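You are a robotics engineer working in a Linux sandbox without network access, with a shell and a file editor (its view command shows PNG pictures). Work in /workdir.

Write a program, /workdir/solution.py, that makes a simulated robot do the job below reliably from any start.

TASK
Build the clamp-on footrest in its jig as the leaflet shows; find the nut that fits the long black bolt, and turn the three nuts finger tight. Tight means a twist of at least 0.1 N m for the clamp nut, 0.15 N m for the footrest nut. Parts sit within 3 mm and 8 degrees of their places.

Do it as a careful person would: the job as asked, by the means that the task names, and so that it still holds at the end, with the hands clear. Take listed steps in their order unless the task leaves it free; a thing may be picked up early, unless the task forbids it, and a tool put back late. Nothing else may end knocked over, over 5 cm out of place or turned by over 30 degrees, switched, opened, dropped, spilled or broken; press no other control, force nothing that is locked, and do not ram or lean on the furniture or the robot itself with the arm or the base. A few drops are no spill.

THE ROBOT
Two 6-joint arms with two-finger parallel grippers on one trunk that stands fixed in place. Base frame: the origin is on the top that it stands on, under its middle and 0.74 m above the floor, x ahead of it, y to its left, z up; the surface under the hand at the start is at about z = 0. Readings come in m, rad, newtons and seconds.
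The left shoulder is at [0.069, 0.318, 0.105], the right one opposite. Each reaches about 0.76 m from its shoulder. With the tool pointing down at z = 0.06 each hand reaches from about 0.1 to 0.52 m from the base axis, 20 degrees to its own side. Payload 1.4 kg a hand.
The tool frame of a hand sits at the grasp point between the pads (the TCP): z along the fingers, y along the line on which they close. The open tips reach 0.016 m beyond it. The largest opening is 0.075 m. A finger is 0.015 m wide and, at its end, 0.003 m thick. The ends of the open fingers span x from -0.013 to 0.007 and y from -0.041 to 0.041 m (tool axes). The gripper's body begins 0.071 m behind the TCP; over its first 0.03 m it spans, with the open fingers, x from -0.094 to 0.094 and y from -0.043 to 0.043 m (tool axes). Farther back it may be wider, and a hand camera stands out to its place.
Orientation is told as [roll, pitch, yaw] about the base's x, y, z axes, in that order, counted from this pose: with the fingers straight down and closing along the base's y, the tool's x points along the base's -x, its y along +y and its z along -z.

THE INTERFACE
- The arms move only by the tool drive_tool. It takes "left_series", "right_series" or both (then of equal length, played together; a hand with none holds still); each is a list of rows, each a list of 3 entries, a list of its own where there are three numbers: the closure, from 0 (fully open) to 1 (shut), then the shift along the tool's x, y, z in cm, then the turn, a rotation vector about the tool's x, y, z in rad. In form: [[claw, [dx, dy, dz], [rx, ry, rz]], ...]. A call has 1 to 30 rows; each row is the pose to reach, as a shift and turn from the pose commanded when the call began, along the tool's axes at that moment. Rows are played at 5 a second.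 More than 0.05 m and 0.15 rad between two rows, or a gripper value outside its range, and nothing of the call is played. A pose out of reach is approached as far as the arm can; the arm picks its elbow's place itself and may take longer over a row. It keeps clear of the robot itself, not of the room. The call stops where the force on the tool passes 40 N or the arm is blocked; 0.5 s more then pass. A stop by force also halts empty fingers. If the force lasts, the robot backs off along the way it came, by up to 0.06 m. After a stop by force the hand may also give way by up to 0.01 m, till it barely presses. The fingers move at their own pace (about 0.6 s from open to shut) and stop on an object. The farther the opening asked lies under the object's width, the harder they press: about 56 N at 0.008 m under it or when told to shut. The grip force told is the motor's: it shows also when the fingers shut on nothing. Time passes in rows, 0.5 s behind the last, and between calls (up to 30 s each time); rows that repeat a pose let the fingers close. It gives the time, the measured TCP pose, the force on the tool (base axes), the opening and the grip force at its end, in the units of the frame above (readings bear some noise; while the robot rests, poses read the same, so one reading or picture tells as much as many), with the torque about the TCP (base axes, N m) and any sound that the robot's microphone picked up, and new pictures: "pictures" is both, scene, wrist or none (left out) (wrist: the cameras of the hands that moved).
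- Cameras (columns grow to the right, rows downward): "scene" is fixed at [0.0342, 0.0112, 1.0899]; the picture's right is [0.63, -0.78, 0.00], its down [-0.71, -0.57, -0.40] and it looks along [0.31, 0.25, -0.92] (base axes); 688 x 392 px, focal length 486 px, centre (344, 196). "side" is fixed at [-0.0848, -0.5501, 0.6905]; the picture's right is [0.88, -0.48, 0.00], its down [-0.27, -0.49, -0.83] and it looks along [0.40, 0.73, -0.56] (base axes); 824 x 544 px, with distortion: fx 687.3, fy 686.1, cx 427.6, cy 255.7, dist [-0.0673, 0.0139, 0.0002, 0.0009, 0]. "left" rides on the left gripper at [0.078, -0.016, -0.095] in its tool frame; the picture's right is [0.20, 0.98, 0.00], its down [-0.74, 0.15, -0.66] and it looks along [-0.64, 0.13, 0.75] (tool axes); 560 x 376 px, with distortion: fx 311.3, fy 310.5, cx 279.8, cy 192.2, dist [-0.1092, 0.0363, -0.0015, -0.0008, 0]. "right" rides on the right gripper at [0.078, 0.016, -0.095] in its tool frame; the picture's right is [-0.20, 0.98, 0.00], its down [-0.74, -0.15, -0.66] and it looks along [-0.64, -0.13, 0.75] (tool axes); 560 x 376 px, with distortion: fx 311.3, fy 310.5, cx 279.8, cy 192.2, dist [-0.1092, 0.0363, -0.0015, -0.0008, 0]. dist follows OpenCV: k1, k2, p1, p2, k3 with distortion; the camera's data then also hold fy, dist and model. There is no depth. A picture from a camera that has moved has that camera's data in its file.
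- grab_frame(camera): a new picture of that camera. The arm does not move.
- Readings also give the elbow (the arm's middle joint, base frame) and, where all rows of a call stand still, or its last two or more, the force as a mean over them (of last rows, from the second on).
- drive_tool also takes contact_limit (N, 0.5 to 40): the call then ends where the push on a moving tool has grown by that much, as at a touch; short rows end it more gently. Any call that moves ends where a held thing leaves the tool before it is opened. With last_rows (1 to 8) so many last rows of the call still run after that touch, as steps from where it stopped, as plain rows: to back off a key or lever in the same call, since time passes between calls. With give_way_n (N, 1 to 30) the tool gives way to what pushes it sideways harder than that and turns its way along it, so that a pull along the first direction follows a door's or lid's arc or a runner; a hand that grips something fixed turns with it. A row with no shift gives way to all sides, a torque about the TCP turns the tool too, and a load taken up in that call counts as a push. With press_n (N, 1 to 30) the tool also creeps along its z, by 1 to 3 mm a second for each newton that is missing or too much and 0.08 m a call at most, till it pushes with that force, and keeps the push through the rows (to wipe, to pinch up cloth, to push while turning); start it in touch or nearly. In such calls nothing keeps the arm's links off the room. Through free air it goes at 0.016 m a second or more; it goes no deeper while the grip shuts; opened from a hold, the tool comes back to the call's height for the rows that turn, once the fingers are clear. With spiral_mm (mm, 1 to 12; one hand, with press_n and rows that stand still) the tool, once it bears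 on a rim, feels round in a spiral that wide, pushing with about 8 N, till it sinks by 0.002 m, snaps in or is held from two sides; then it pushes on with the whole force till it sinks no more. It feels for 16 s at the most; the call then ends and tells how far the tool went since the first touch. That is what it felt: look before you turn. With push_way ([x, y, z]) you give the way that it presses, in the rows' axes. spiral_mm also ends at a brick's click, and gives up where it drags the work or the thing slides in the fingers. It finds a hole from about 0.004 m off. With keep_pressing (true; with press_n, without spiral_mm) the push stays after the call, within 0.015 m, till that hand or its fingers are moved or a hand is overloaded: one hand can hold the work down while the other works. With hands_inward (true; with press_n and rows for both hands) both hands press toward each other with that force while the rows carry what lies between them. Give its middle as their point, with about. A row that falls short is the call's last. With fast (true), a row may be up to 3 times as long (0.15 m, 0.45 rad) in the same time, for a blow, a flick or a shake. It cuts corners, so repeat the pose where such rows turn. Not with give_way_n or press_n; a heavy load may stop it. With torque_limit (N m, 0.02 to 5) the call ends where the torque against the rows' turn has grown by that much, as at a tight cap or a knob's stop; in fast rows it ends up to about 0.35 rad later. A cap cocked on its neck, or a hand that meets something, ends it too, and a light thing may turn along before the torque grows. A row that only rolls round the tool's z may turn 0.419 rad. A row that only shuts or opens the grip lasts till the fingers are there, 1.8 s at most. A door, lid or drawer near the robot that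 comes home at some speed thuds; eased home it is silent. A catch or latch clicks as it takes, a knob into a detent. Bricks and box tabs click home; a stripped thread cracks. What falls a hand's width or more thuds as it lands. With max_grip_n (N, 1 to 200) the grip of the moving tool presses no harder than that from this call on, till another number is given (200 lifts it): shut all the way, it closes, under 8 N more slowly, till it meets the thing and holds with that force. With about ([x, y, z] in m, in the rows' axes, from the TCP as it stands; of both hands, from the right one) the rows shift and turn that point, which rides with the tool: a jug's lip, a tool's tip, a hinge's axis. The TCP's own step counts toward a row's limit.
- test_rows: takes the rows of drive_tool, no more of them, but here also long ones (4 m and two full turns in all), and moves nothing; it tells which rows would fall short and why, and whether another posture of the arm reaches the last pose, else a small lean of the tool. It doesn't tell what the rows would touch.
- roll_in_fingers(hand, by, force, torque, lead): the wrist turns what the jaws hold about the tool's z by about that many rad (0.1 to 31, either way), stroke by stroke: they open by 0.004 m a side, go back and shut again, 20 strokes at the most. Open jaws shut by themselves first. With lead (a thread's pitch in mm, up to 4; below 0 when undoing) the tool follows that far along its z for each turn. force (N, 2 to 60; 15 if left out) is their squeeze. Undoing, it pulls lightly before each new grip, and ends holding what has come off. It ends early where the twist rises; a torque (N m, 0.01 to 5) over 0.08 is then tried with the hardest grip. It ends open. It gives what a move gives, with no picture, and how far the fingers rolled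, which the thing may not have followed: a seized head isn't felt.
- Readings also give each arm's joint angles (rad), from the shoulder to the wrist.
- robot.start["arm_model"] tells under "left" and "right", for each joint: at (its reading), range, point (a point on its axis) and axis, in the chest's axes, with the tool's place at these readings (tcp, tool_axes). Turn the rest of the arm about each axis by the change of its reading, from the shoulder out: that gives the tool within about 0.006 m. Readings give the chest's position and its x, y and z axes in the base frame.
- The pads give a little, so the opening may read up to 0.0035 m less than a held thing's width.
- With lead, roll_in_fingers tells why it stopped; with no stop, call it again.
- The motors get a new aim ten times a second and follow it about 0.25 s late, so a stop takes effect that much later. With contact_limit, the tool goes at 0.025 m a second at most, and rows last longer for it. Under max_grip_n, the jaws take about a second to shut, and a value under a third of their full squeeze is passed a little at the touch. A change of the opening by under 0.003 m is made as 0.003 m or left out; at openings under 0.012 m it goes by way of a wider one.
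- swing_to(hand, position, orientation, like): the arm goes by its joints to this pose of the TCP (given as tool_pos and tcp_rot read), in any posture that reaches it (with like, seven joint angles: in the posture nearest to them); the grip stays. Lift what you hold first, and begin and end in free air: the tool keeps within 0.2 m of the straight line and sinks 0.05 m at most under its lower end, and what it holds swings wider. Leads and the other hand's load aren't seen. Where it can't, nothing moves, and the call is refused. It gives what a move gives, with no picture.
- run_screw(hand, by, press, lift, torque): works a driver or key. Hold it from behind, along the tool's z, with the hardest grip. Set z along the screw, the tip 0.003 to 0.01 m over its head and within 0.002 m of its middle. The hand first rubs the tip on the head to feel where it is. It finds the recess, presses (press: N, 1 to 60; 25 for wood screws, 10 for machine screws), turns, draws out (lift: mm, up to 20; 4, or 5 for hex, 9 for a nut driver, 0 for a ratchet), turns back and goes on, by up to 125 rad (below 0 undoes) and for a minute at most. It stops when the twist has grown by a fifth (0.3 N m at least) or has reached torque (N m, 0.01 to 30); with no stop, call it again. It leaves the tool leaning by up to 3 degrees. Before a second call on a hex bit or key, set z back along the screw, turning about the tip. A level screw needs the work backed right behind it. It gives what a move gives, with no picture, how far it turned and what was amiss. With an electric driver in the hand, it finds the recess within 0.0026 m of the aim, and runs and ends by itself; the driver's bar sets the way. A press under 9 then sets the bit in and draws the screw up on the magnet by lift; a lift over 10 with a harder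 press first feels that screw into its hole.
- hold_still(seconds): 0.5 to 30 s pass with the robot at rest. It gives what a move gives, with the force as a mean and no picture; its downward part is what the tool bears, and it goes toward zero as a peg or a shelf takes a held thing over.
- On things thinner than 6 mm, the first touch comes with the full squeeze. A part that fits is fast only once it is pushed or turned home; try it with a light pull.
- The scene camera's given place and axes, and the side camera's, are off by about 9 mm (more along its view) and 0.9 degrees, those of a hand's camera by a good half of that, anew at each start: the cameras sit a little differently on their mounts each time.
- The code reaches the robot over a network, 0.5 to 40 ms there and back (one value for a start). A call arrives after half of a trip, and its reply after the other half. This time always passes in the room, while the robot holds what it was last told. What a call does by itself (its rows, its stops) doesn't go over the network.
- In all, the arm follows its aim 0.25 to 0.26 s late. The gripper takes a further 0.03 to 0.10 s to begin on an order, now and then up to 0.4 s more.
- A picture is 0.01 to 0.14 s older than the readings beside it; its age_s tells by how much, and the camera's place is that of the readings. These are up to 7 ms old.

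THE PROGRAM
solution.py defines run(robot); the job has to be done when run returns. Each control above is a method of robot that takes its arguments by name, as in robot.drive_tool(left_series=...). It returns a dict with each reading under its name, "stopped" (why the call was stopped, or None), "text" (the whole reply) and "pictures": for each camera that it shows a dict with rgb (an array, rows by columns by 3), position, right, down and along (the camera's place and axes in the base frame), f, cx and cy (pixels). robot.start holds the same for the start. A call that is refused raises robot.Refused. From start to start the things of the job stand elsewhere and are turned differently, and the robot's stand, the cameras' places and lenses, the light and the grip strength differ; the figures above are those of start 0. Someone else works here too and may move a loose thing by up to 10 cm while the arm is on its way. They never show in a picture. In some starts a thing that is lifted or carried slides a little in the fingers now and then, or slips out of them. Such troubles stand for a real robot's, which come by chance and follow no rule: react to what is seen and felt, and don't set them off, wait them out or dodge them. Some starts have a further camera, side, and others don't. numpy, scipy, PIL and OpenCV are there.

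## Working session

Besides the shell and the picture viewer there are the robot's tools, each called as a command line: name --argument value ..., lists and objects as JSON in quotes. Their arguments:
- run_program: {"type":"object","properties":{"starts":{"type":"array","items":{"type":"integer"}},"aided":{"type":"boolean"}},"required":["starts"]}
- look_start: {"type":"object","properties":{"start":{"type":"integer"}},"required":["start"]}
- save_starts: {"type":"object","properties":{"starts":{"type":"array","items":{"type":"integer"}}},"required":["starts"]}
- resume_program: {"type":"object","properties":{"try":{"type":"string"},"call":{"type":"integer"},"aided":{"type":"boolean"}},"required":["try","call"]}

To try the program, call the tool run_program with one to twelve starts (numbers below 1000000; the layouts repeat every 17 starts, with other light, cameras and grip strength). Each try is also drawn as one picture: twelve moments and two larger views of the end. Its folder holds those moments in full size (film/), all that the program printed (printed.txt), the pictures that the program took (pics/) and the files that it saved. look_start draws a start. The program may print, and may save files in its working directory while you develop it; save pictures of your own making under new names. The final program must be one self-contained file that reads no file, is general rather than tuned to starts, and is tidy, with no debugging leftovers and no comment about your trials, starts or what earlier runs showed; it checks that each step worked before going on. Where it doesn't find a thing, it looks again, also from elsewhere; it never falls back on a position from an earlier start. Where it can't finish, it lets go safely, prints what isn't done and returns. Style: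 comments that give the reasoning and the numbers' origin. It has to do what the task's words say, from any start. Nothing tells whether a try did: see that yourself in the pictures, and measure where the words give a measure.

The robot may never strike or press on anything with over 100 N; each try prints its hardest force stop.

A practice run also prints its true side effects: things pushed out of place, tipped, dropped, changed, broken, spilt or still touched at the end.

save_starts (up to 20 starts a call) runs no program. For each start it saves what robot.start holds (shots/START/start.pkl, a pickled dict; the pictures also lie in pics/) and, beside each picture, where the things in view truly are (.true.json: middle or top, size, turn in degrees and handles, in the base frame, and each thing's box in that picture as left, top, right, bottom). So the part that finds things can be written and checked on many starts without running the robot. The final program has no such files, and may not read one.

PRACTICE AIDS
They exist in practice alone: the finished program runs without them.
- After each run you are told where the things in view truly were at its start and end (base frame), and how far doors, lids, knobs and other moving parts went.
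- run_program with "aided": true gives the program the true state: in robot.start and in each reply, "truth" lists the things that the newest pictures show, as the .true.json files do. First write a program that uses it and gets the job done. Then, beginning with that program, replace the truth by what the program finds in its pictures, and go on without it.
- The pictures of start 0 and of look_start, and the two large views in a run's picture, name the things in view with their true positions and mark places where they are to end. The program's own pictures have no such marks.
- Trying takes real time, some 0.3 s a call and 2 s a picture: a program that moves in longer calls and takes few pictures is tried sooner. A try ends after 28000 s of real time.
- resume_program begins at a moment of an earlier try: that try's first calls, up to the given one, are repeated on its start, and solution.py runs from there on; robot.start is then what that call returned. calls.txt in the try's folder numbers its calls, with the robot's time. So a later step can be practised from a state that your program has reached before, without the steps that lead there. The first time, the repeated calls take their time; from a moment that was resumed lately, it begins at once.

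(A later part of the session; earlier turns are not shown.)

```bash
cd /workdir; cat src/d_view.py src/e_hand.py
```

```text
# ---------------------------------------------------------------------------------- pictures

class View:
    """A picture with its camera; T is the camera's pose (x right, y down, z along the view)."""

    def __init__(self, picture):
        self.rgb = np.asarray(picture["rgb"])
        self.focal = np.array([picture["f"], picture.get("fy", picture["f"])])
        self.middle = np.array([picture["cx"], picture["cy"]])
        self.lens = np.array(picture.get("dist", np.zeros(5)), float)
        self.T = pose(picture["position"], Rotation.from_matrix(
            np.transpose([picture["right"], picture["down"], picture["along"]])).as_rotvec())
        self.blind = np.zeros(self.rgb.shape[:2], bool)
        self.screens = []       # shapes that ride with the camera, and their poses in its frame
        self.load = None        # the shape of what its hand holds
        # The square root evens out edges in light and shade; two colour channels go with it.
        root = np.sqrt(self.rgb.astype(np.float32) + 8) * 16
        grey = root.mean(2)
        self.image = np.dstack([grey, (root[..., 0] - root[..., 2]) / 2, root[..., 1] - grey])

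    def grain(self):
        """The direction of the edge at each pixel, as a complex number with twice its angle, up to 1 long."""
        smooth = cv2.GaussianBlur(self.image, (0, 0), 0.7)
        slope = (cv2.Sobel(smooth, cv2.CV_32F, 1, 0) + 1j * cv2.Sobel(smooth, cv2.CV_32F, 0, 1)) / 8
        return ((slope ** 2).sum(2) / ((abs(slope) ** 2).sum(2) + 3 ** 2)).astype(np.complex64)

    def grains(self):
        """The grain spread over 0, 2, 4 and 8 pixels, and made up so that a lone edge is nearly as strong."""
        parts = np.dstack([self.grain.real, self.grain.imag])
        spread = [cv2.GaussianBlur(parts, (0, 0), s) @ np.complex64([1, 1j]) * (1 + s * s / 3) ** 0.5 for s in (2, 4, 8)]
        return np.array([self.grain] + [grain / np.maximum(abs(grain), 1) for grain in spread])

    def pixels(self, points):
        """Where points, given in the camera's frame, appear."""
        xy = points[..., :2] / np.maximum(points[..., 2:], 1e-3)
        x, y = np.moveaxis(np.clip(xy, -1.6, 1.6), -1, 0)
        k1, k2, p1, p2 = self.lens[:4].tolist()
        r2 = x * x + y * y
        gain = 1 + k1 * r2 + k2 * r2 * r2
        gain += 2 * (p1 * y + p2 * x)
        (fx, fy), (cx, cy) = self.focal.tolist(), self.middle.tolist()
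        return np.stack([(x * gain + p2 * r2) * fx + cx, (y * gain + p1 * r2) * fy + cy], -1)

    def project(self, points):
        return self.pixels(apply(inv(self.T), points))

    def on_level(self, pixels, z):
        """Where the rays of these pixels meet the height z."""
        K = np.array([[self.focal[0], 0, self.middle[0]], [0, self.focal[1], self.middle[1]], [0, 0, 1]])
        xy = cv2.undistortPoints(np.array(pixels, float).reshape(-1, 1, 2), K, self.lens).reshape(-1, 2)
        rays = np.c_[xy, np.ones(len(xy))] @ self.T[:3, :3].T
        return self.T[:3, 3] + rays * ((z - self.T[2, 3]) / np.minimum(rays[:, 2:], -1e-3))

    def read(self, image, pixels, *layers):
        u, v = np.moveaxis((pixels + 0.5).astype(int), -1, 0)
        return image[(*layers, v.clip(0, len(self.rgb) - 1), u.clip(0, self.rgb.shape[1] - 1))]

    def shows(self, pixels):
        (u, v), (rows, columns) = np.moveaxis(pixels, -1, 0), self.blind.shape
        return (u > 3) & (v > 3) & (u < columns - 4) & (v < rows - 4) & ~self.read(self.blind, pixels)

    def silhouette(self, shape, T):
        """The pixels that a shape covers, with T its pose in the camera's frame."""
        mask = np.zeros(self.blind.shape, np.uint8)
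        for solid in shape.solids:
            points = apply(T, solid)
            if points[:, 2].max() > 0.01:
                hull = cv2.convexHull(np.round(self.pixels(points) * 8).astype(np.int32))
                cv2.fillConvexPoly(mask, hull, 1, cv2.LINE_8, 3)
        return mask > 0

    def edges(self, shape, T, screens=()):
        """The edge points of a shape that show: on the shape, in the picture, and their normals.

        T and the poses of the screens, which are other things that may hide it, are in the camera's frame.
        """
        k = shape.seen(inv(T)[:3, 3])
        points = apply(T, shape.points[k])
        pixels = self.pixels(points)
        # Very near, the arm's error of a millimetre is too many pixels; a held part is free of that error.
        keep = self.shows(pixels) & (points[:, 2] > (0.03 if shape is self.load else 0.07))
        for other, S in [*screens, *self.screens]:
            back = inv(S)
            keep &= ~other.hides(back[:3, 3], apply(back, points), 0.3 * MM)
        k, points, pixels = k[keep], points[keep], pixels[keep]
        along = self.pixels(points + 1e-4 * shape.tangents[k] @ T[:3, :3].T) - pixels
        return shape.points[k], pixels, along[:, ::-1] * (-1, 1) / (norm(along, axis=1, keepdims=True) + 1e-12)

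    def slopes(self, pixels, normals, offsets):
        """The picture's slope along the normals at these offsets, which are half a pixel apart."""
        steps = np.arange(offsets[0] - 1, offsets[-1] + 1.01, 0.5)
        profile = 0
        for aside in (-1.2, 0, 1.2):
            at = (pixels + aside * normals[:, ::-1] * (-1, 1))[:, None] + steps[:, None] * normals[:, None]
            profile = profile + cv2.remap(self.image, at.astype(np.float32), None, cv2.INTER_CUBIC,
                                          borderMode=cv2.BORDER_REPLICATE)
        return norm(profile[:, 4:] - profile[:, :-4], axis=2) / 6

    def match(self, pixels, normals, reach):
        """How far along each normal the likeliest edge lies, and how much to trust it."""
        offsets = np.arange(-reach, reach + 0.01, 0.5)
        slope = self.slopes(pixels, normals, offsets)
        before, at, after = slope[:, :-2], slope[:, 1:-1], slope[:, 2:]
        merit = ((at >= before) & (at > after)) * at / (at + 4) * np.exp(-0.8 * (offsets[1:-1] / reach) ** 2)
        best = np.arange(len(pixels)), merit.argmax(1)
        a, b, c = before[best], at[best], after[best]
        offset = offsets[1:-1][best[1]] + 0.25 * np.clip((a - c) / np.minimum(a - 2 * b + c, -1e-6), -1, 1)
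        return offset, (merit.max(1) > 0) * b * b / (b * b + 9)


def fit(sights, place, x, doubt, reaches, mean=None, noise=1.0):
    """Find the numbers x that lay the shapes' edges on the edges in the pictures.

    sights lists (view, shape, screens), and place(x) gives each shape's pose in its camera's frame.
    doubt is the spread of x about the mean beforehand, and noise that of an edge in pixels. Edges
    are sought within each of the reaches in turn. Returns x and the share of edges that were found.
    """
    x = np.array(x, float)
    mean = x.copy() if mean is None else mean
    weight = np.diag(np.power(doubt, -2.0))
    found = 0
    for reach in reaches:
        poses = place(x)
        change = np.array([place(x + 1e-6 * e) - poses for e in np.eye(len(x))]) / 1e-6
        rows = []
        for i, (view, shape, screens) in enumerate(sights):
            points, pixels, normals = view.edges(shape, poses[i], screens)
            if len(points):
                at = apply(poses[i], points)
                pull = np.stack([((view.pixels(at + 1e-6 * e) - pixels) * normals).sum(1) for e in np.eye(3)], 1)
                J = np.einsum("ma,kma->mk", pull / 1e-6, apply(change[:, i], points))
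                rows.append((J, *view.match(pixels, normals, reach)))
        if not rows:
            return x, 0
        J, offset, trust = map(np.concatenate, zip(*rows))
        step = np.zeros(len(x))
        for _ in range(4):      # reweighting leaves out the edges that belong to something else
            w = trust / (1 + (4 * (offset - J @ step) / reach) ** 2) / noise ** 2
            step = np.linalg.solve(J.T @ (J * w[:, None]) + weight, J.T @ (w * offset) + weight @ (mean - x))
        x += step
        found = (trust * (abs(offset - J @ step) < 0.7)).sum() / max(len(trust), 30)
    return x, found


def locate(thing, views, doubt, reaches, others=(), pivot=None):
    """A thing's pose, refined within the doubt: shift and turn along the pivot's axes, or the base's at its middle."""
    pivot = pose(thing.centre) if pivot is None else pivot
    cameras, rest = inv([view.T for view in views]), inv(pivot) @ thing.T
    sights = [(view, thing.shape, [(other.shape, C @ other.T) for other in others if other is not thing])
              for view, C in zip(views, cameras)]
    x, _ = fit(sights, lambda x: cameras @ moved(pivot, x) @ rest, np.zeros(6), np.maximum(doubt, 1e-6), reaches, noise=2)
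    return moved(pivot, x) @ rest


def measure(views, things, doubts, anchors=(), reaches=(4, 3, 2, 2), held=None, pivots=None):
    """Refine the things' poses together with the cameras', which the anchors pin down.

    Each thing has a doubt: shift and turn along the axes of its pivot, by default its own frame.
    One of them may be held, and so rides with the camera. Returns their poses and the cameras'.
    """
    poses = np.array([thing.T for thing in [*things, *anchors]])
    pivots = np.array([thing.T for thing in things] if pivots is None else pivots).reshape(-1, 4, 4)
    # A calibrated camera errs by about 1.5 mm and 0.006 rad, counted at what it looks at.
    spots = np.array([view.T for view in views]) @ up(0.16)
    doubt = np.r_[np.tile([1.5 * MM] * 3 + [0.006] * 3, len(views)), np.ravel(doubts)]
    rides = np.array([thing is held for thing in [*things, *anchors]])[:, None, None]

    def unpack(x):
        x = x.reshape(-1, 6)
        moving = moved(pivots, x[len(views):]) @ inv(pivots) @ poses[:len(things)]
        return np.concatenate([moving, poses[len(things):]]), moved(spots, x[:len(views)]) @ up(-0.16)

    def place(x):
        now, cameras = unpack(x)
        return np.where(rides, inv(spots @ up(-0.16))[:, None] @ now, inv(cameras)[:, None] @ now).reshape(-1, 4, 4)

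    shapes = [thing.shape for thing in [*things, *anchors]]
    sights = [(view, shape, [(other, T) for k, (other, T) in enumerate(zip(shapes, inv(view.T) @ poses)) if k != i])
              for view in views for i, shape in enumerate(shapes)]
    x, _ = fit(sights, place, np.zeros(len(doubt)), np.maximum(doubt, 1e-6), reaches, noise=2)
    now, cameras = unpack(x)
    return now[:len(things)], cameras


def scan(thing, views, shifts, turns=(np.eye(4),), others=(), slack=0):
    """Try the thing at these shifts (base axes) and turns (its own axes); edges may be off by the slack.

    Returns the best pose and its score: 1 if the pictures have an edge along all of its edges, 0 by chance.
    """
    best = thing.T, -1
    for turn in turns:
        T, total, count = thing.T @ turn, 0, 0
        for view in views:
            camera = inv(view.T)
            points, _, normals = view.edges(thing.shape, camera @ T,
                                            [(other.shape, camera @ other.T) for other in others if other is not thing])
            every = slice(None, None, len(points) // 120 + 1)
            points = apply(camera @ T, points[every])
            at = view.pixels(np.float32(points) + np.float32(shifts @ camera[:3, :3].T)[:, None])
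            grain = (view.read(view.grains, at, np.digitize(view.focal[0] * slack / points[:, 2], (1.4, 2.8, 5.6)))
                     if slack else view.read(view.grain, at))
            agree = (grain * (normals[every] @ (1, -1j)) ** 2).real
            total, count = total + (agree * view.shows(at)).sum(1), count + len(points)
        if count and total.max() / max(count, 40) > best[1]:
            best = pose(shifts[total.argmax()]) @ T, total.max() / max(count, 40)
    return best


def square(half, step, heights=(0,)):
    steps = np.arange(-round(half / step), round(half / step) + 1) * step
    return grid(steps, steps, heights)


def between_pads(part, view, tool, others, last_score):
    """The pose of a held part, which may have slid and swung between the pads; its score; and whether it has."""
    pads = tool @ up(0.008)

    def refined(T, doubt):
        trial = Thing(part.kind, T, part.shape)
        trial.T = locate(trial, [view], [doubt, 0.3 * MM, doubt, 0.01, 20 * doubt, 0.015], (8, 5, 3, 2, 2), others, pads)
        return trial.T, scan(trial, [view], np.zeros((1, 3)), others=others)[1]

    best, still = refined(part.T, 1 * MM)
    if still > last_score - 0.02:
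        return best, still, False
    shifts = grid(np.arange(-24, 24.1, 1.2), [0], np.arange(-12, 26.1, 1.2)) @ tool[:3, :3].T * MM
    swings = inv(part.T) @ pads @ about("y", np.arange(-0.45, 0.46, 0.03)) @ inv(pads) @ part.T

    def penalty(T):
        """Small slides are likelier than large ones."""
        off = inv(pads) @ T @ inv(part.T) @ pads
        return 0.2 * norm(turn_of(off)) + 3 * norm(off[:3, 3])

    rough = [scan(part, [view], shifts, [swing], others, 1.2 * MM) for swing in swings]
    rough = sorted(rough, key=lambda trial: penalty(trial[0]) - trial[1])[:6]
    T, score = max((refined(T, 2 * MM) for T, _ in rough), key=lambda trial: trial[1] - penalty(trial[0]))
    return (T, score, True) if score - penalty(T) > still + 0.03 else (best, still, False)


# ---------------------------------------------------------------------------------- the hand

OPEN = 0.075
RAIL_ROW = 338          # below this row of a hand's picture the gripper's rail may show
# Where the hand cameras are meant to sit in the tool frame (the mean of what the robot tells).
MOUNTS = {"left": pose((0.078, -0.0162, -0.095), (-0.5998, -0.4876, 1.303)),
          "right": pose((0.078, 0.0161, -0.095), (-0.5149, -0.6322, 1.6898))}
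# What the calibration finds, with its spread beforehand: the offset of each joint's reading, the
# play in each joint, a shift of the whole arm, and the camera's shift and turn on its mount.
OFFSET, PLAY, SHIFT, MOUNT = slice(0, 6), slice(6, 12), slice(12, 15), slice(15, 21)
CALIBRATION_DOUBT = np.r_[0.015, 0.007, 0.01, [0.1] * 3, [0.002] * 6, [0.003] * 3, [0.004] * 3, [0.005] * 3]
# The fingertips are only millimetres from where they are read although they are turned by degrees, so
# the shift is counted at the TCP in this posture, in the middle of the arm's range.
MIDDLE = np.array([0, 0.44, 1.3, 1.41, PI / 2, 0])


def hand_balls():
    """Balls (x, y, z, radius) in the tool frame that cover the +y finger, and the gripper's body.

    The farther from the fingertips, the more a small turn of the tool tells, and the larger they are.
    """
    finger = []
    for solid in FINGER.solids:
        for t in np.linspace(0, 1, 4):
            layer = solid[:4] + t * (solid[4:] - solid[:4])
            (x0, _, z), (x1, thick, _) = layer.min(0), layer.max(0)
            xs, radius = np.linspace(x0, x1, int((x1 - x0) / (9 * MM)) + 2), 0.05 * (TIP - z)
            finger.append(grid(xs, (radius, thick), [z], [radius]).round(6))
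    rail = np.vstack([grid(np.linspace(-94, 8, 10), np.linspace(-43, 43, 8), [-71], [5]),
                      grid(np.linspace(-84, -2, 4), (-33, 0, 33), [-88], [16])])
    motor = grid([-44], [0], [-110, -135], [34])
    camera = np.array([[82, 0, -100, 26], [50, 0, -120, 20], [20, 0, -125, 20]])
    return np.unique(np.vstack(finger), axis=0), np.vstack([rail, motor, camera]) * MM


FINGER_BALLS, BODY_BALLS = hand_balls()
# The robot refuses to bring its gripper, taken as wide open, near its own base and upper arm. These
# balls (one side, and the camera) and the sizes in own_gap match what test_rows refuses within 5 mm.
GUARDED = np.array([(7, 42, 11, 0), (-5, 38, -23, 14), (-3, 53, -62, 12), (-54, 47, -58, 17), (82, 18, -114, 16)]) * MM


class Hand:
    """One arm with its gripper and camera.

    Joint angles are always the readings' ones; poses are true ones, after calibration.
    """

    def __init__(self, robot, side):
        self.robot, self.side, self.arm = robot, side, Arm(robot.start, side)
        self.calibration = np.zeros(21)
        self.calibrated = False
        self.table = None           # the table's tones in its camera
        self.held = None            # the Thing in the fingers, with its pose in the tool frame
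        self.held_width = 0
        self.opening = OPEN         # as commanded
        self.play = np.zeros(6)     # at which end of its play each joint is
        self.q = np.array(robot.start[side + "_joint angles"])[JOINTS]
        self.aim, self.aim_known = self.q, False        # the commanded joint angles
        # A joint trails its command by sag + friction * (way it last moved). Both are tracked, from
        # 0.005 to 0.015 rad of friction at first, and are added to every command.
        self.way = np.zeros(6)
        self.lag = np.c_[np.zeros(6), [0.005, 0.015, 0.015, 0.013, 0.008, 0.007]]
        self.lag_doubt = np.tile(np.diag([0.01, 0.005]) ** 2, (6, 1, 1))
        self.read(robot.start)

    def read(self, reply):
        """Take the joint angles from a reply, refined by the tool's position, which is told more finely."""
        q = np.array(reply[self.side + "_joint angles"])[JOINTS]
        J = self.arm.jacobian(q)[:3]
        miss = np.array(reply[self.side + "_tool_pos"]) - self.arm.forward(q)[:3, 3]
        q += J.T @ np.linalg.solve(J @ J.T + 0.03 * np.eye(3), miss)
        self.play = np.clip(self.play + (q - self.q) / 0.005, -1, 1)
        self.q, self.width, self.reply = q, reply[self.side + "_width"], reply

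    def tool_at(self, q, play=0, calibration=None):
        c = self.calibration if calibration is None else calibration
        return pose(self.shift(c)) @ self.arm.forward(q + c[OFFSET] + c[PLAY] * play)

    def shift(self, calibration=None):
        c = self.calibration if calibration is None else calibration
        read, true = self.arm.forward([MIDDLE, MIDDLE + c[OFFSET]])[:, :3, 3]
        return c[SHIFT] + read - true

    def mount(self, calibration=None):
        c = (self.calibration if calibration is None else calibration)[MOUNT]
        return pose(c[:3]) @ moved(MOUNTS[self.side], np.r_[0, 0, 0, c[3:]])

    @property
    def tool(self):
        return self.tool_at(self.q, self.play)

    @property
    def column(self):
        """Points up the waist."""
        return np.c_[np.tile(self.arm.base, (3, 1)), (0.02, 0.06, 0.1)] + self.shift()

    def solve(self, T):
        c = self.calibration
        return self.arm.inverse(pose(-self.shift()) @ T) - c[OFFSET] - c[PLAY] * self.play

    def balls(self, q, opening):
        """Balls that cover the gripper, and balls that cover the arm, at a stack of joint angles."""
        finger = FINGER_BALLS + (0, opening / 2, 0, 0)
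        gripper = np.vstack([finger, finger * (1, -1, 1, 1), BODY_BALLS])
        gripper[-3:, 1] = MOUNTS[self.side][1, 3] * np.array([1, 0.7, 0.3])
        links = pose(self.shift()) @ self.arm.links(q + self.calibration[OFFSET])
        points = self.arm.points
        arm = [apply(links[:, i], np.linspace(points[i], points[i + 1], n)) for i, n in ((1, 8), (2, 8), (3, 3))]
        return apply(links[:, 5] @ self.arm.tool, gripper[:, :3]), gripper[:, 3], np.concatenate(arm, 1), 0.042

    def own_gap(self, q):
        """How far a stack of postures is from those that the robot refuses as meeting its body."""
        balls = np.vstack([GUARDED[:-1], GUARDED[:-1] * (1, -1, 1, 1),
                           GUARDED[-1:] * (1, np.sign(MOUNTS[self.side][1, 3]), 1, 1)])
        links, base = self.arm.links(q), np.r_[self.arm.base, 0]
        at = apply(links[..., 5, :, :] @ self.arm.tool, balls[:, :3])
        shoulder, elbow = self.arm.points[1:3]
        off = apply(inv(links[..., 1, :, :]), at) - shoulder
        along = np.clip(off[..., 2:], 0, (elbow - shoulder)[2])
        gaps = [norm(off - along * (0, 0, 1), axis=-1) - 0.04, norm(off, axis=-1) - 0.0465,
                norm(np.maximum(abs(at - base) - (0.018, 0.084, 0.051), 0), axis=-1) - 0.0205]
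        return (np.min(gaps, 0) - balls[:, 3]).min(-1)

    def allowed(self, path):
        """Whether the robot would go down and up this way, given from the bottom, with the command leading it."""
        if self.own_gap(path).min() > 0.018:
            return True
        if not self.aim_known:
            self.find_aim()
        wide = np.r_[path[-1, 0], MIDDLE[1:5], path[-1, 5]]
        lead = self.lag[:, 1] * np.sign(path[0] - path[1])
        path = np.vstack([np.linspace(self.aim, wide, 8)[1:], np.linspace(wide, path[-1], 8)[1:],
                          path[::-1] + self.lag[:, 0] + lead, path + self.lag[:, 0] - lead])
        steps = inv(self.arm.forward(self.aim)) @ self.arm.forward(self.arm.within(path, 0.01))
        return "short" not in self.robot.test_rows(**self.rows(steps, self.opening))["text"]

    def look(self):
        view = View(self.robot.grab_frame(camera=self.side)["pictures"][self.side])
        view.hand, view.q, view.play, view.width = self, self.q, self.play, self.width
        return self.place_camera(view)

    def place_camera(self, view):
        """Give a view of this hand its camera's pose, and blind it to the gripper."""
        view.T = self.tool_at(view.q, view.play) @ self.mount()
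        blind = np.zeros_like(view.blind)
        blind[RAIL_ROW:] = True
        for s in (-1, 1):
            blind |= view.silhouette(FINGER, inv(self.mount()) @ np.diag([1, s, 1, 1]) @ pose((0, view.width / 2, 0)))
        # Till the camera's place on its mount is known, the fingers may be 6 mm from where they are thought.
        view.blind = ndimage.binary_dilation(blind, iterations=3 if self.calibrated else 16)
        return view

    def look_close(self):
        """A view in which the fingers hide only what lies behind them."""
        view = self.look()
        view.blind = np.arange(len(view.blind))[:, None] + 0 * view.blind > RAIL_ROW
        view.screens = [(FINGER, inv(self.mount()) @ np.diag([1, s, 1, 1]) @ pose((0, view.width / 2, 0)))
                        for s in (-1, 1)]
        view.load = self.held and self.held.shape
        return view

    def find_aim(self):
        """Make the command known, which it is not at the start or after a stop: swing to where the tool is.

        Close to its own body the robot refuses that; then the command is guessed, till the next move.
        """
        q = self.arm.within(self.q, 0.02)
        T = self.arm.forward(q)
        try:
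            self.read(self.robot.swing_to(hand=self.side, position=T[:3, 3].tolist(), like=np.insert(q, 2, 0).tolist(),
                                          orientation=Rotation.from_matrix((T @ DOWN)[:3, :3]).as_euler("xyz").tolist()))
            self.aim, self.way, self.aim_known = q, np.zeros(6), True
        except self.robot.Refused:
            self.aim = self.q + self.lag[:, 0] + self.lag[:, 1] * self.way

    def rows(self, steps, opening):
        return {self.side + "_series": [[float(1 - opening / OPEN), (100 * T[:3, 3]).tolist(), turn_of(T).tolist()]
                                        for T in steps]}

    def play_rows(self, steps, opening, **options):
        """One call; raises Stopped if the robot ends it early or falls short."""
        reply = self.robot.drive_tool(**self.rows(steps, opening), **options)
        self.read(reply)
        self.opening = opening
        if reply["stopped"] or any("out of reach" in key for key in reply):
            self.aim_known = False
            raise Stopped(f"the {self.side} arm stopped: {reply['stopped'] or 'out of reach'}")

    def grip(self, opening, squeeze=200):
        """Move the fingers alone."""
        self.play_rows([np.eye(4)] * 2, min(opening, OPEN), max_grip_n=squeeze)

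    def follow(self, path, opening=None, hold=2, free=True, **options):
        """Move through joint angles, one a row, and rest for some rows. free: nothing is touched."""
        if not self.aim_known:
            self.find_aim()
        path = np.atleast_2d(path)
        before, aims = self.q, [self.aim]
        for last, q in zip(np.vstack([before, path]), path):
            self.way = np.clip(self.way + (q - last) / 0.0015, -1, 1)
            aim = self.arm.within(q + self.lag[:, 0] + self.lag[:, 1] * self.way, 0.005)
            step = inv(self.arm.forward(aims[-1])) @ self.arm.forward(aim)
            n = int(max(norm(step[:3, 3]) / 0.047, norm(turn_of(step)) / 0.14)) + 1   # a row's limits
            aims += list(np.linspace(aims[-1], aim, n + 1)[1:])
        aims = np.array(aims[1:] + aims[-1:] * hold)
        for first in range(0, len(aims), 30):
            chunk = aims[first:first + 30]
            self.play_rows(inv(self.arm.forward(self.aim)) @ self.arm.forward(chunk),
                           self.opening if opening is None else min(opening, OPEN), **options)
            self.aim = chunk[-1]
        if free:
            # In free air, friction shows as 6 N upward at the most.
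            if self.reply[self.side + "_force"][2] > 10:
                raise Trouble(f"the {self.side} hand has come down on something")
            if self.aim_known:
                self.learn_lag(norm(self.q - before))

    def learn_lag(self, distance):
        """One Kalman step for each joint that is pushing against its friction."""
        self.lag_doubt += np.diag([0.0012 ** 2 + 0.008 ** 2 * distance, 0.0007 ** 2])
        for j in np.flatnonzero(abs(self.way) == 1):
            h, P = np.array([1, self.way[j]]), self.lag_doubt[j]
            gain = P @ h / (h @ P @ h + 0.002 ** 2)
            self.lag[j] += gain * (self.aim[j] - self.q[j] - h @ self.lag[j])
            self.lag_doubt[j] = P - np.outer(gain, h @ P)
        self.lag = np.clip(self.lag, (-0.05, 0), (0.05, 0.04))

    def line(self, T, step=4 * MM, start=None):
        """Joint angles along the straight line to T."""
        start = self.tool if start is None else start
        off = inv(start) @ T
        x = np.r_[off[:3, 3], turn_of(off)]
        n = int(max(norm(x[:3]) / step, norm(x[3:]) / (10 * step))) + 1
        return self.solve(moved(start, np.outer(np.arange(1, n + 1) / n, x)))

    def glide(self, T, step=4 * MM, **options):
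        """Go straight to T, by so much a row."""
        path = self.line(T, step)
        if self.arm.room(path).min() < -0.01:
            raise Trouble("a straight move is out of reach")
        self.follow(path, **options)

    def rise(self, height):
        """Go straight up by this height, or as far as the joints allow."""
        path = self.line(up(height) @ self.tool)
        path = path[np.cumprod(self.arm.room(path) > min(0.01, self.arm.room(self.q) - 0.01)).astype(bool)]
        if len(path):
            self.follow(path, free=False)

    def settle(self, T, within=0.5 * MM, point=(0, 0, 0), tries=5, free=True):
        """Bring the tool to T, till a point that rides on it is there within so much.

        Where it may touch something, the joints' friction cannot be learnt; then what is missing is added to the aim.
        """
        extra = np.zeros(3)
        for attempt in range(tries):
            miss = (T - self.tool)[:3] @ (*point, 1)
            if norm(miss * (1, 1, 0.7)) < within:
                return
            if attempt and not free:
                extra += np.clip(miss, -3 * MM, 3 * MM) * (0.6, 0.6, 1)
            self.glide(pose(extra) @ T, free=free)
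```

```bash
cd /workdir; cat src/f_plan.py src/g_calib.py
```

```text
# ---------------------------------------------------------------------------------- keeping clear

WAIST = Shape([cylinder(42, 0, 150, n=12)])


class Bench:
    """What stands on the table, and the ways round it."""

    def __init__(self, hands):
        self.hands = hands
        self.things = []
        # The camera's pole, as wide as its foot since the robot keeps that far off, and the arms' mounting plates.
        self.fixed = [Thing("pole", pose(), Shape([cylinder(55, 0, 900, n=12)], step=20))]
        self.fixed += [Thing("plate", pose((*hand.arm.base, 0)), Shape([box(-37, 37, -100, 100, 0, 6)]))
                       for hand in hands]
        # Till the leaflets have been seen, a row of them is assumed as near as they can stand.
        self.leaflets = [Thing("leaflet", pose((0.39, y, 0))) for y in (-0.63, -0.21, 0.21, 0.63)]
        self.floor = 0.125      # travel above this height, which clears the long bolt while that is loose

    def clearance(self, hand, q, opening=None, held=None, skip=(), floor=0.0):
        """How far the arm, gripper and held thing keep from everything else, up to 2 cm.

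        q is a stack of joint angles, and floor a height, or one for each.
        """
        q = np.atleast_2d(q)
        out = np.full(len(q), -1.0)
        ok = hand.arm.room(q) > -0.01
        if not ok.any():
            return out
        gripper, radii, arm, thick = hand.balls(q[ok], hand.width if opening is None else opening)
        tool = hand.tool_at(q[ok])
        gap = np.minimum(0.5 * (hand.own_gap(q[ok]) + 0.007), 0.02)      # counted short, as it is known less well
        if held:
            load = apply(tool @ held.T, held.shape.points[::max(1, len(held.shape.points) // 150)])
            gripper, radii = np.concatenate([gripper, load], 1), np.r_[radii, np.zeros(load.shape[1])]
            gap = np.minimum(gap, np.where(load[..., 2] < 0.16, norm(load[..., :2] - hand.arm.base, axis=2), 1).min(1) - 0.045)
        gap = np.minimum(gap, (gripper[..., 2] - radii).min(1) - np.broadcast_to(floor, len(q))[ok])
        gap = np.minimum(gap, arm[:, 3:, 2].min(1) - thick - min(np.max(floor), 0.11))
        points = np.concatenate([gripper, arm], 1)
        radii = np.r_[radii, np.full(arm.shape[1], thick)]
        other = self.hands[hand is self.hands[0]]
        theirs, _, their_arm, _ = other.balls(other.q[None], other.width)
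        theirs = np.vstack([theirs[0, ::40], their_arm[0], other.column])
        gap = np.minimum(gap, norm(points[:, ::-12, None] - theirs, axis=-1).min((1, 2)) - 0.1)
        # Only postures whose gripper or arm comes near a thing are looked at closely.
        hull = np.concatenate([apply(tool, np.array([[0, 0, -0.04]])), arm], 1)
        for thing in self.fixed + self.leaflets + self.things:
            back = inv(thing.T)
            rough = thing.shape.distance(apply(back, hull.reshape(-1, 3)), 0.16).reshape(len(hull), -1)
            near = (rough[:, 0] < 0.16) | (rough.min(1) < thick + 0.02)
            if near.any() and thing not in skip:
                local = apply(back, points[near].reshape(-1, 3))
                big = np.tile(radii > 0.0051, near.sum())
                distance = np.empty(len(local))
                distance[big] = thing.shape.distance(local[big], 0.02 + thick)
                distance[~big] = thing.shape.distance(local[~big], 0.025)
                gap[near] = np.minimum(gap[near], (distance.reshape(near.sum(), -1) - radii).min(1))
        out[ok] = gap
        return out

    def robot_in(self, view):
        """The pixels of a hand's picture that show the arms, their plates or the pole."""
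        camera = inv(view.T)
        mask = np.any([view.silhouette(thing.shape, camera @ thing.T) for thing in self.fixed], 0).astype(np.uint8)
        for hand in self.hands:
            _, _, arm, thick = hand.balls((view.q if view.hand is hand else hand.q)[None], OPEN)
            for ball in apply(camera, np.vstack([hand.column, arm[0, :12]])):
                if ball[2] > 0.05 and abs(ball[:2]).max() < 1.4 * ball[2]:
                    cv2.circle(mask, np.round(view.pixels(ball)).astype(int), int(view.focal[0] * thick / ball[2]), 1, -1)
        return mask > 0

    def lowest(self, hand, q):
        gripper, radii, _, _ = hand.balls(q, hand.width)
        low = (gripper[..., 2] - radii).min(1)
        if hand.held:
            low = np.minimum(low, apply(hand.tool_at(q) @ hand.held.T, hand.held.shape.corners)[..., 2].min(1))
        return low

    def route(self, hand, goal):
        """Joint angles to pass on a free way to the goal.

        Low things that have no model, and parts that someone has moved, are cleared by a floor
        that rises from both ends of the way.
        """
        ends = np.array([hand.q, goal])
        places, lows = hand.tool_at(ends)[:, :3, 3], self.lowest(hand, ends)
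        needs = np.minimum(self.clearance(hand, ends, held=hand.held) - 0.001, 0.012)

        def free(a, b):
            q = np.linspace(a, b, int(self.length(hand, a, b) / 0.015) + 3)
            away = hand.tool_at(q)[:, None, :3, 3] - places
            floor = np.minimum((lows - 0.015 + 0.7 * norm(away[..., :2], axis=2)).min(1), self.floor - 0.012)
            need = np.minimum((needs + 0.1 * norm(away, axis=2)).min(1), 0.012)
            return all((self.clearance(hand, q[k::3], held=hand.held, floor=np.maximum(floor[k::3], 0))
                        >= need[k::3]).all() for k in range(3))

        if min(needs) < -0.5:
            raise Trouble("a pose is out of reach")
        if free(*ends):
            return [goal]
        # Trees of ways grow from both ends till they meet: first straight up, then at random into the open.
        random = np.random.default_rng(0)
        trees = [[[q]] for q in ends]
        for attempt in range(500):
            i = attempt % 2
            way = trees[i][0 if attempt < 16 else random.integers(len(trees[i]))]
            if attempt < 16 or random.uniform() < 0.3:
                via = self.higher(hand, way[-1], 0.02 * (attempt // 2 % 8 + 1))
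            else:
                open_air = random.uniform((-0.4, -0.4, 1.0, 0.9, 1.4, 0), (0.4, 0.4, 1.8, 1.5, 1.75, 0))
                open_air[[0, 5]] += way[-1][::5] + random.choice(3, 2) / 2 * (ends[1 - i] - way[-1])[::5]
                via = way[-1] + random.uniform(0.3, 1) * (open_air - way[-1])
            if hand.arm.room(via) > 0.03 and free(way[-1], via):
                trees[i].append(way + [via])
                for other in sorted(trees[1 - i], key=lambda other: norm(other[-1] - via))[:3]:
                    if free(via, other[-1]):
                        path = (way + [via] + other[::-1])[::1 - 2 * i]
                        for k in range(len(path) - 2, 0, -1):
                            if free(path[k - 1], path[k + 1]):
                                del path[k]
                        return np.array(path[1:])
        raise Trouble("no free way")

    @staticmethod
    def higher(hand, q, height):
        """The posture so much higher; pitched outward and drawn in where the wrist is at its limit."""
        T, pitches = hand.tool_at(q), np.arange(0, 1.3, 0.1)
        out = np.r_[T[:2, 3] - hand.arm.base, 0]
        poses = pose(turn=np.outer(pitches, np.cross(out, (0, 0, 1)) / norm(out))) @ T
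        poses[:, :3, 3] = T[:3, 3] + (0, 0, height) - np.outer(0.1 * pitches * (norm(out) > 0.42), out)
        postures = hand.solve(poses)
        return postures[(hand.arm.room(postures) > 0.03).argmax()]

    @staticmethod
    def length(hand, a, b):
        """About how far the gripper's farthest part goes between two postures."""
        T = hand.tool_at(np.linspace(a, b, 5))
        steps = inv(T[:-1]) @ T[1:]
        return (norm(steps[:, :3, 3], axis=1) + 0.12 * norm(turn_of(steps), axis=1)).sum()

    def travel(self, hand, goal, hold=4, opening=None):
        """Go to these joint angles through free air. Each leg eases in and out, so no corner is cut."""
        path, at = [], hand.q
        for via in self.route(hand, goal):
            if norm(via - at) > 1e-6:
                n = int(max(self.length(hand, at, via) / (0.022 if hand.held else 0.03), abs(via - at).max() / 0.1)) + 2
                t = np.arange(1, n + 1) / n
                path += list(at + np.outer(t - 0.6 * np.sin(2 * PI * t) / (2 * PI), via - at))
                at = via
        hand.follow(path or [goal], hold=hold, opening=opening)

    def viewpoints(self, hand, point, distances, floor, rolls):
        """Postures from which the camera sees a point well above the fingers, and the cameras' poses."""
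        yaw, pitch, roll, distance = grid(np.arange(-PI, PI, 0.3), np.arange(-0.9, 1, 0.2), rolls, distances).T
        tool = about("z", yaw) @ about("y", pitch) @ about("x", roll) @ DOWN
        ray = (tool @ hand.mount())[:, :3, :3] @ (0, -0.25, 0.968)
        eye = point - ray * distance[:, None]
        tool[:, :3, 3] = eye - tool[:, :3, :3] @ hand.mount()[:3, 3]
        q = hand.solve(tool)
        keep = np.flatnonzero((hand.arm.room(q) > 0.06) & (tool[:, 2, 3] > floor + TIP) & (ray[:, 2] < -0.55))
        keep = keep[hand.own_gap(q[keep]) > 0.02]
        return q[keep], (tool @ hand.mount())[keep]

    def first_clear(self, hand, q, floor, margin=0.012):
        """The index of the first of these postures that is clear of everything, or None."""
        for first in range(0, len(q), 20):
            clear = self.clearance(hand, q[first:first + 20], held=hand.held, floor=floor - margin) >= margin
            if clear.any():
                return first + int(clear.argmax())
        return None

    def postures_to_see(self, hand, point, count, floor):
        """A few near postures from which a point shows from well different sides."""
        q, cameras = self.viewpoints(hand, point, (0.16, 0.19, 0.22, 0.26, 0.31, 0.37), floor, rolls=(-0.4, 0, 0.4))
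        rays = cameras[:, :3, 3] - point
        distance = norm(rays, axis=1)
        rays /= distance[:, None]
        cost = 10 * distance
        posts = [Thing("waist", pose((*other.arm.base, 0)), WAIST) for other in self.hands]
        for thing in self.fixed + self.leaflets + self.things + posts:
            back = inv(thing.T)
            if thing.shape.distance(apply(back, point[None]), 1)[0] > 0.012:
                cost += 3 * thing.shape.hides(apply(back, point[None])[0], apply(back, cameras[:, :3, 3]), 0.01)
        chosen, at = [], hand.q
        while len(chosen) < count:
            order = np.argsort(cost + 0.3 * norm(q - at, axis=1))[:400]
            first = self.first_clear(hand, q[order], floor)
            if first is None:
                break
            at = q[order[first]]
            chosen.append(at)
            cost += 3 * np.exp(-(norm(rays - rays[order[first]], axis=1) / 0.5) ** 2)
        return np.array(chosen)


# ---------------------------------------------------------------------------------- calibration

def blue(rgb):
    """The jig's blue: its share of blue over red is about 0.25, and the table's about -0.3."""
    rgb = cv2.blur(rgb, (3, 3)).astype(float)
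    return (rgb[..., 2] - rgb[..., 0]) / (rgb[..., 2] + rgb[..., 0] + 10) > 0.06


def jig_guesses(views):
    """Places on the table where a patch of the plate's size is blue and its surroundings are not."""
    xs, ys = np.arange(0, 0.62, 0.005), np.arange(-0.75, 0.8, 0.005)
    cells = grid(xs, ys, [0.015])
    count = total = 0
    for view in views:
        pixels = view.project(cells)
        count = count + view.shows(pixels)
        total = total + view.shows(pixels) * view.read(blue(view.rgb), pixels)
    share = (total / np.maximum(count, 1)).reshape(len(xs), len(ys))
    score = 2 * ndimage.uniform_filter(share, 25, mode="constant") - 1.5 * ndimage.uniform_filter(share, 41)
    score = ndimage.gaussian_filter(score, 1)
    peaks = np.argwhere((score == ndimage.maximum_filter(score, 31)) & (score > 0.25))
    return [pose((xs[i], ys[j], 0)) for i, j in sorted(peaks, key=lambda p: -score[tuple(p)])[:3]]


def tour(hand, q):
    """An order of these postures that always goes to the nearest one next."""
    left, order, at = list(range(len(q))), [], hand.q
    while left:
        order.append(min(left, key=lambda i: norm((q[i] - at) * (2, 1, 1, 1, 1, 1))))
        left.remove(order[-1])
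        at = q[order[-1]]
    return order


def views_from(bench, hand, postures):
    views = []
    for i in tour(hand, postures):
        try:
            bench.travel(hand, postures[i], hold=5)
            views.append(hand.look())
        except Trouble as trouble:
            print("a view is left out:", trouble)
    return views


def jig_views(bench, hand, jig, count):
    """Pictures of the jig from postures that differ as much as they can."""
    q, _ = bench.viewpoints(hand, jig[:3, 3] + (0, 0, 0.02), (0.2, 0.25, 0.3, 0.35), bench.floor,
                            rolls=np.arange(-0.6, 0.61, 0.2))
    q = q[bench.clearance(hand, q, floor=bench.floor - 0.01) > 0.015]
    if len(q) < count:
        raise Trouble("the jig cannot be seen from enough sides")
    spread = q * (1, 1, 1, 1, 1.3, 0.6)
    chosen = [norm(spread - spread.mean(0), axis=1).argmin()]
    while len(chosen) < count:
        chosen.append(norm(spread[:, None] - spread[chosen], axis=2).min(1).argmax())
    return views_from(bench, hand, q[chosen])


def calibrate(hand, views, jig, jig_known):
    """Fit the hand's calibration, and the jig's pose unless it is known, to pictures of the jig."""
    q, play = np.array([view.q for view in views]), np.array([view.play for view in views])

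    def place(x):
        cameras = hand.tool_at(q, play, x[:21]) @ hand.mount(x[:21])
        return inv(cameras) @ moved(jig, np.r_[x[21:23], 0, 0, 0, x[23]])

    doubt = np.r_[CALIBRATION_DOUBT, [1e-6] * 3 if jig_known else (0.015, 0.015, 0.3)]
    x = np.r_[hand.calibration, 0, 0, 0]
    if not hand.calibrated:
        # At first the jig shows up to 50 pixels from where it is expected, too far to match edges.
        # So the middles of the blue patches are matched first, and the jig's turn by their overlap.
        patches = []
        for view, T in zip(views, place(x)):
            labels, n = ndimage.label(blue(view.rgb) & ~view.blind)
            near = ndimage.binary_dilation(view.silhouette(JIG, T), iterations=25)
            patches.append(ndimage.binary_fill_holes(labels == 1 + np.bincount(labels[near], minlength=n + 2)[1:].argmax()))
        middle = np.array([[0, 0, 0.015]])
        for step in range(7):
            if step in (2, 4) and not jig_known:
                def overlap(yaw):
                    masks = [view.silhouette(JIG, T) & ~view.blind for view, T in zip(views, place(np.r_[x[:23], yaw]))]
                    return sum((a & b).sum() / max((a | b).sum(), 1) for a, b in zip(masks, patches))
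                best = max(x[23] + (np.arange(-PI, PI, PI / 18) if step == 2 else np.arange(-0.12, 0.13, 0.03)), key=overlap)
                jig, x[23] = jig @ about("z", best), 0
                x[21:23] = about("z", -best)[:2, :2] @ x[21:23]
            masks = [view.silhouette(JIG, T) & ~view.blind for view, T in zip(views, place(x))]
            good = np.array([min(a.sum(), b.sum()) > 1500 for a, b in zip(masks, patches)])
            if good.sum() < 4:
                raise Trouble("no jig here")
            miss = np.array([np.subtract(ndimage.center_of_mass(b), ndimage.center_of_mass(a))[::-1]
                             for a, b, ok in zip(masks, patches, good) if ok]).ravel()
            at = np.array([views[0].pixels(apply(place(x + 1e-6 * e), middle))[good].ravel()
                           for e in np.vstack([np.zeros(24), np.eye(24)])])
            J = (at[1:] - at[0]).T / 1e-6
            w = 1 / (1 + (miss / (60 if step < 2 else 8)) ** 2) / 4 ** 2
            x += np.linalg.solve(J.T @ (J * w[:, None]) + np.diag(doubt ** -2), J.T @ (w * miss) - x / doubt ** 2)
    # Edges of one picture err together by about 0.3 pixels, so each of some hundreds counts as 5 pixels.
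    sights = [(view, JIG, ()) for view in views]
    x, _ = fit(sights, place, x, doubt, (10, 8, 6, 5, 4, 3), np.zeros(24), noise=5)
    # Now the fingers are near enough to be matched too. They tie the camera to the tool.
    hand.calibration, hand.calibrated = x[:21], True
    bare = [copy.copy(hand.place_camera(view)) for view in views if view.width > OPEN - 0.001]
    for view in bare:
        view.blind = np.arange(len(view.blind))[:, None] + 0 * view.blind > RAIL_ROW
    x, _ = fit(sights + [(view, OPEN_FINGERS, ()) for view in bare],
               lambda x: np.concatenate([place(x), [inv(hand.mount(x[:21]))] * len(bare)]),
               x, doubt, (10, 8, 6, 4, 3, 2, 2), np.zeros(24), noise=5)
    found = fit(sights, place, x, np.full(24, 1e-9), (2,))[1]
    if found < 0.35:
        hand.calibration, hand.calibrated = np.zeros(21), False
        raise Trouble("the jig's edges do not fit")
    hand.calibration = x[:21]
    for view in views:
        hand.place_camera(view)
    return moved(jig, np.r_[x[21:23], 0, 0, 0, x[23]]), found


def survey(bench, hand, centre, radius, seen):
    """Look over the table round a centre, till it all has been seen well from two sides, as far as it can be."""
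    cells = grid(np.arange(-0.03, 0.56, 0.025), np.arange(-0.7, 0.76, 0.025), [0.005])
    cells = cells[norm(cells[:, :2] - centre[:2], axis=1) < radius]
    random, sample = np.random.default_rng(len(seen)), hand.look()
    q = random.uniform(np.maximum(hand.arm.limits[:, 0] + 0.06, (-1.8, -0.8, 0.8, 0.2, 0.7, -3)),
                       np.minimum(hand.arm.limits[:, 1] - 0.06, (1.8, 0.8, 2.4, 3, 2.45, 3)), (30000, 6))
    tools = hand.tool_at(q)
    keep = (tools[:, 2, 3] > bench.floor + 0.02) & (tools[:, 2, 3] < 0.25) & ((tools @ hand.mount())[:, 2, 2] < -0.45)
    q = q[keep & (tools[:, 0, 3] > 0.05) & (abs(tools[:, 1, 3]) < 0.65)][:900]
    q = q[bench.clearance(hand, q, floor=bench.floor - 0.01) > 0.015]

    def quality(camera):
        """About the pixels per millimetre on each cell, up to 1.2."""
        eye, local = camera[:3, 3], apply(inv(camera), cells)
        rays = cells - eye
        length = norm(rays, axis=1)
        hidden = ~sample.shows(sample.pixels(local)) | (local[:, 2] < 0)
        for post in [(0, 0)] + [other.arm.base for other in bench.hands]:
            t = np.clip(rays[:, :2] @ (post - eye[:2]) / (rays[:, :2] ** 2).sum(1), 0, 1)
            hidden |= norm(eye[:2] + t[:, None] * rays[:, :2] - post, axis=1) < 0.045
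        return np.minimum(0.31 / length * np.sqrt(eye[2] / length), 1.2) * ~hidden

    best = np.sort([np.zeros(len(cells))] * 2 + [quality(view.T) for view in seen], axis=0)[-2:]
    options = np.array([quality(camera) for camera in hand.tool_at(q) @ hand.mount()])
    chosen = []
    while len(chosen) < 16:
        gain = (np.maximum(options - best[1], 0) + 0.6 * np.maximum(np.minimum(options, best[1]) - best[0], 0)).sum(1)
        gain[chosen] = 0
        if gain.max() < 5:
            break
        chosen.append(gain.argmax())
        best = np.sort([*best, options[chosen[-1]]], axis=0)[-2:]
    return views_from(bench, hand, q[chosen])
```

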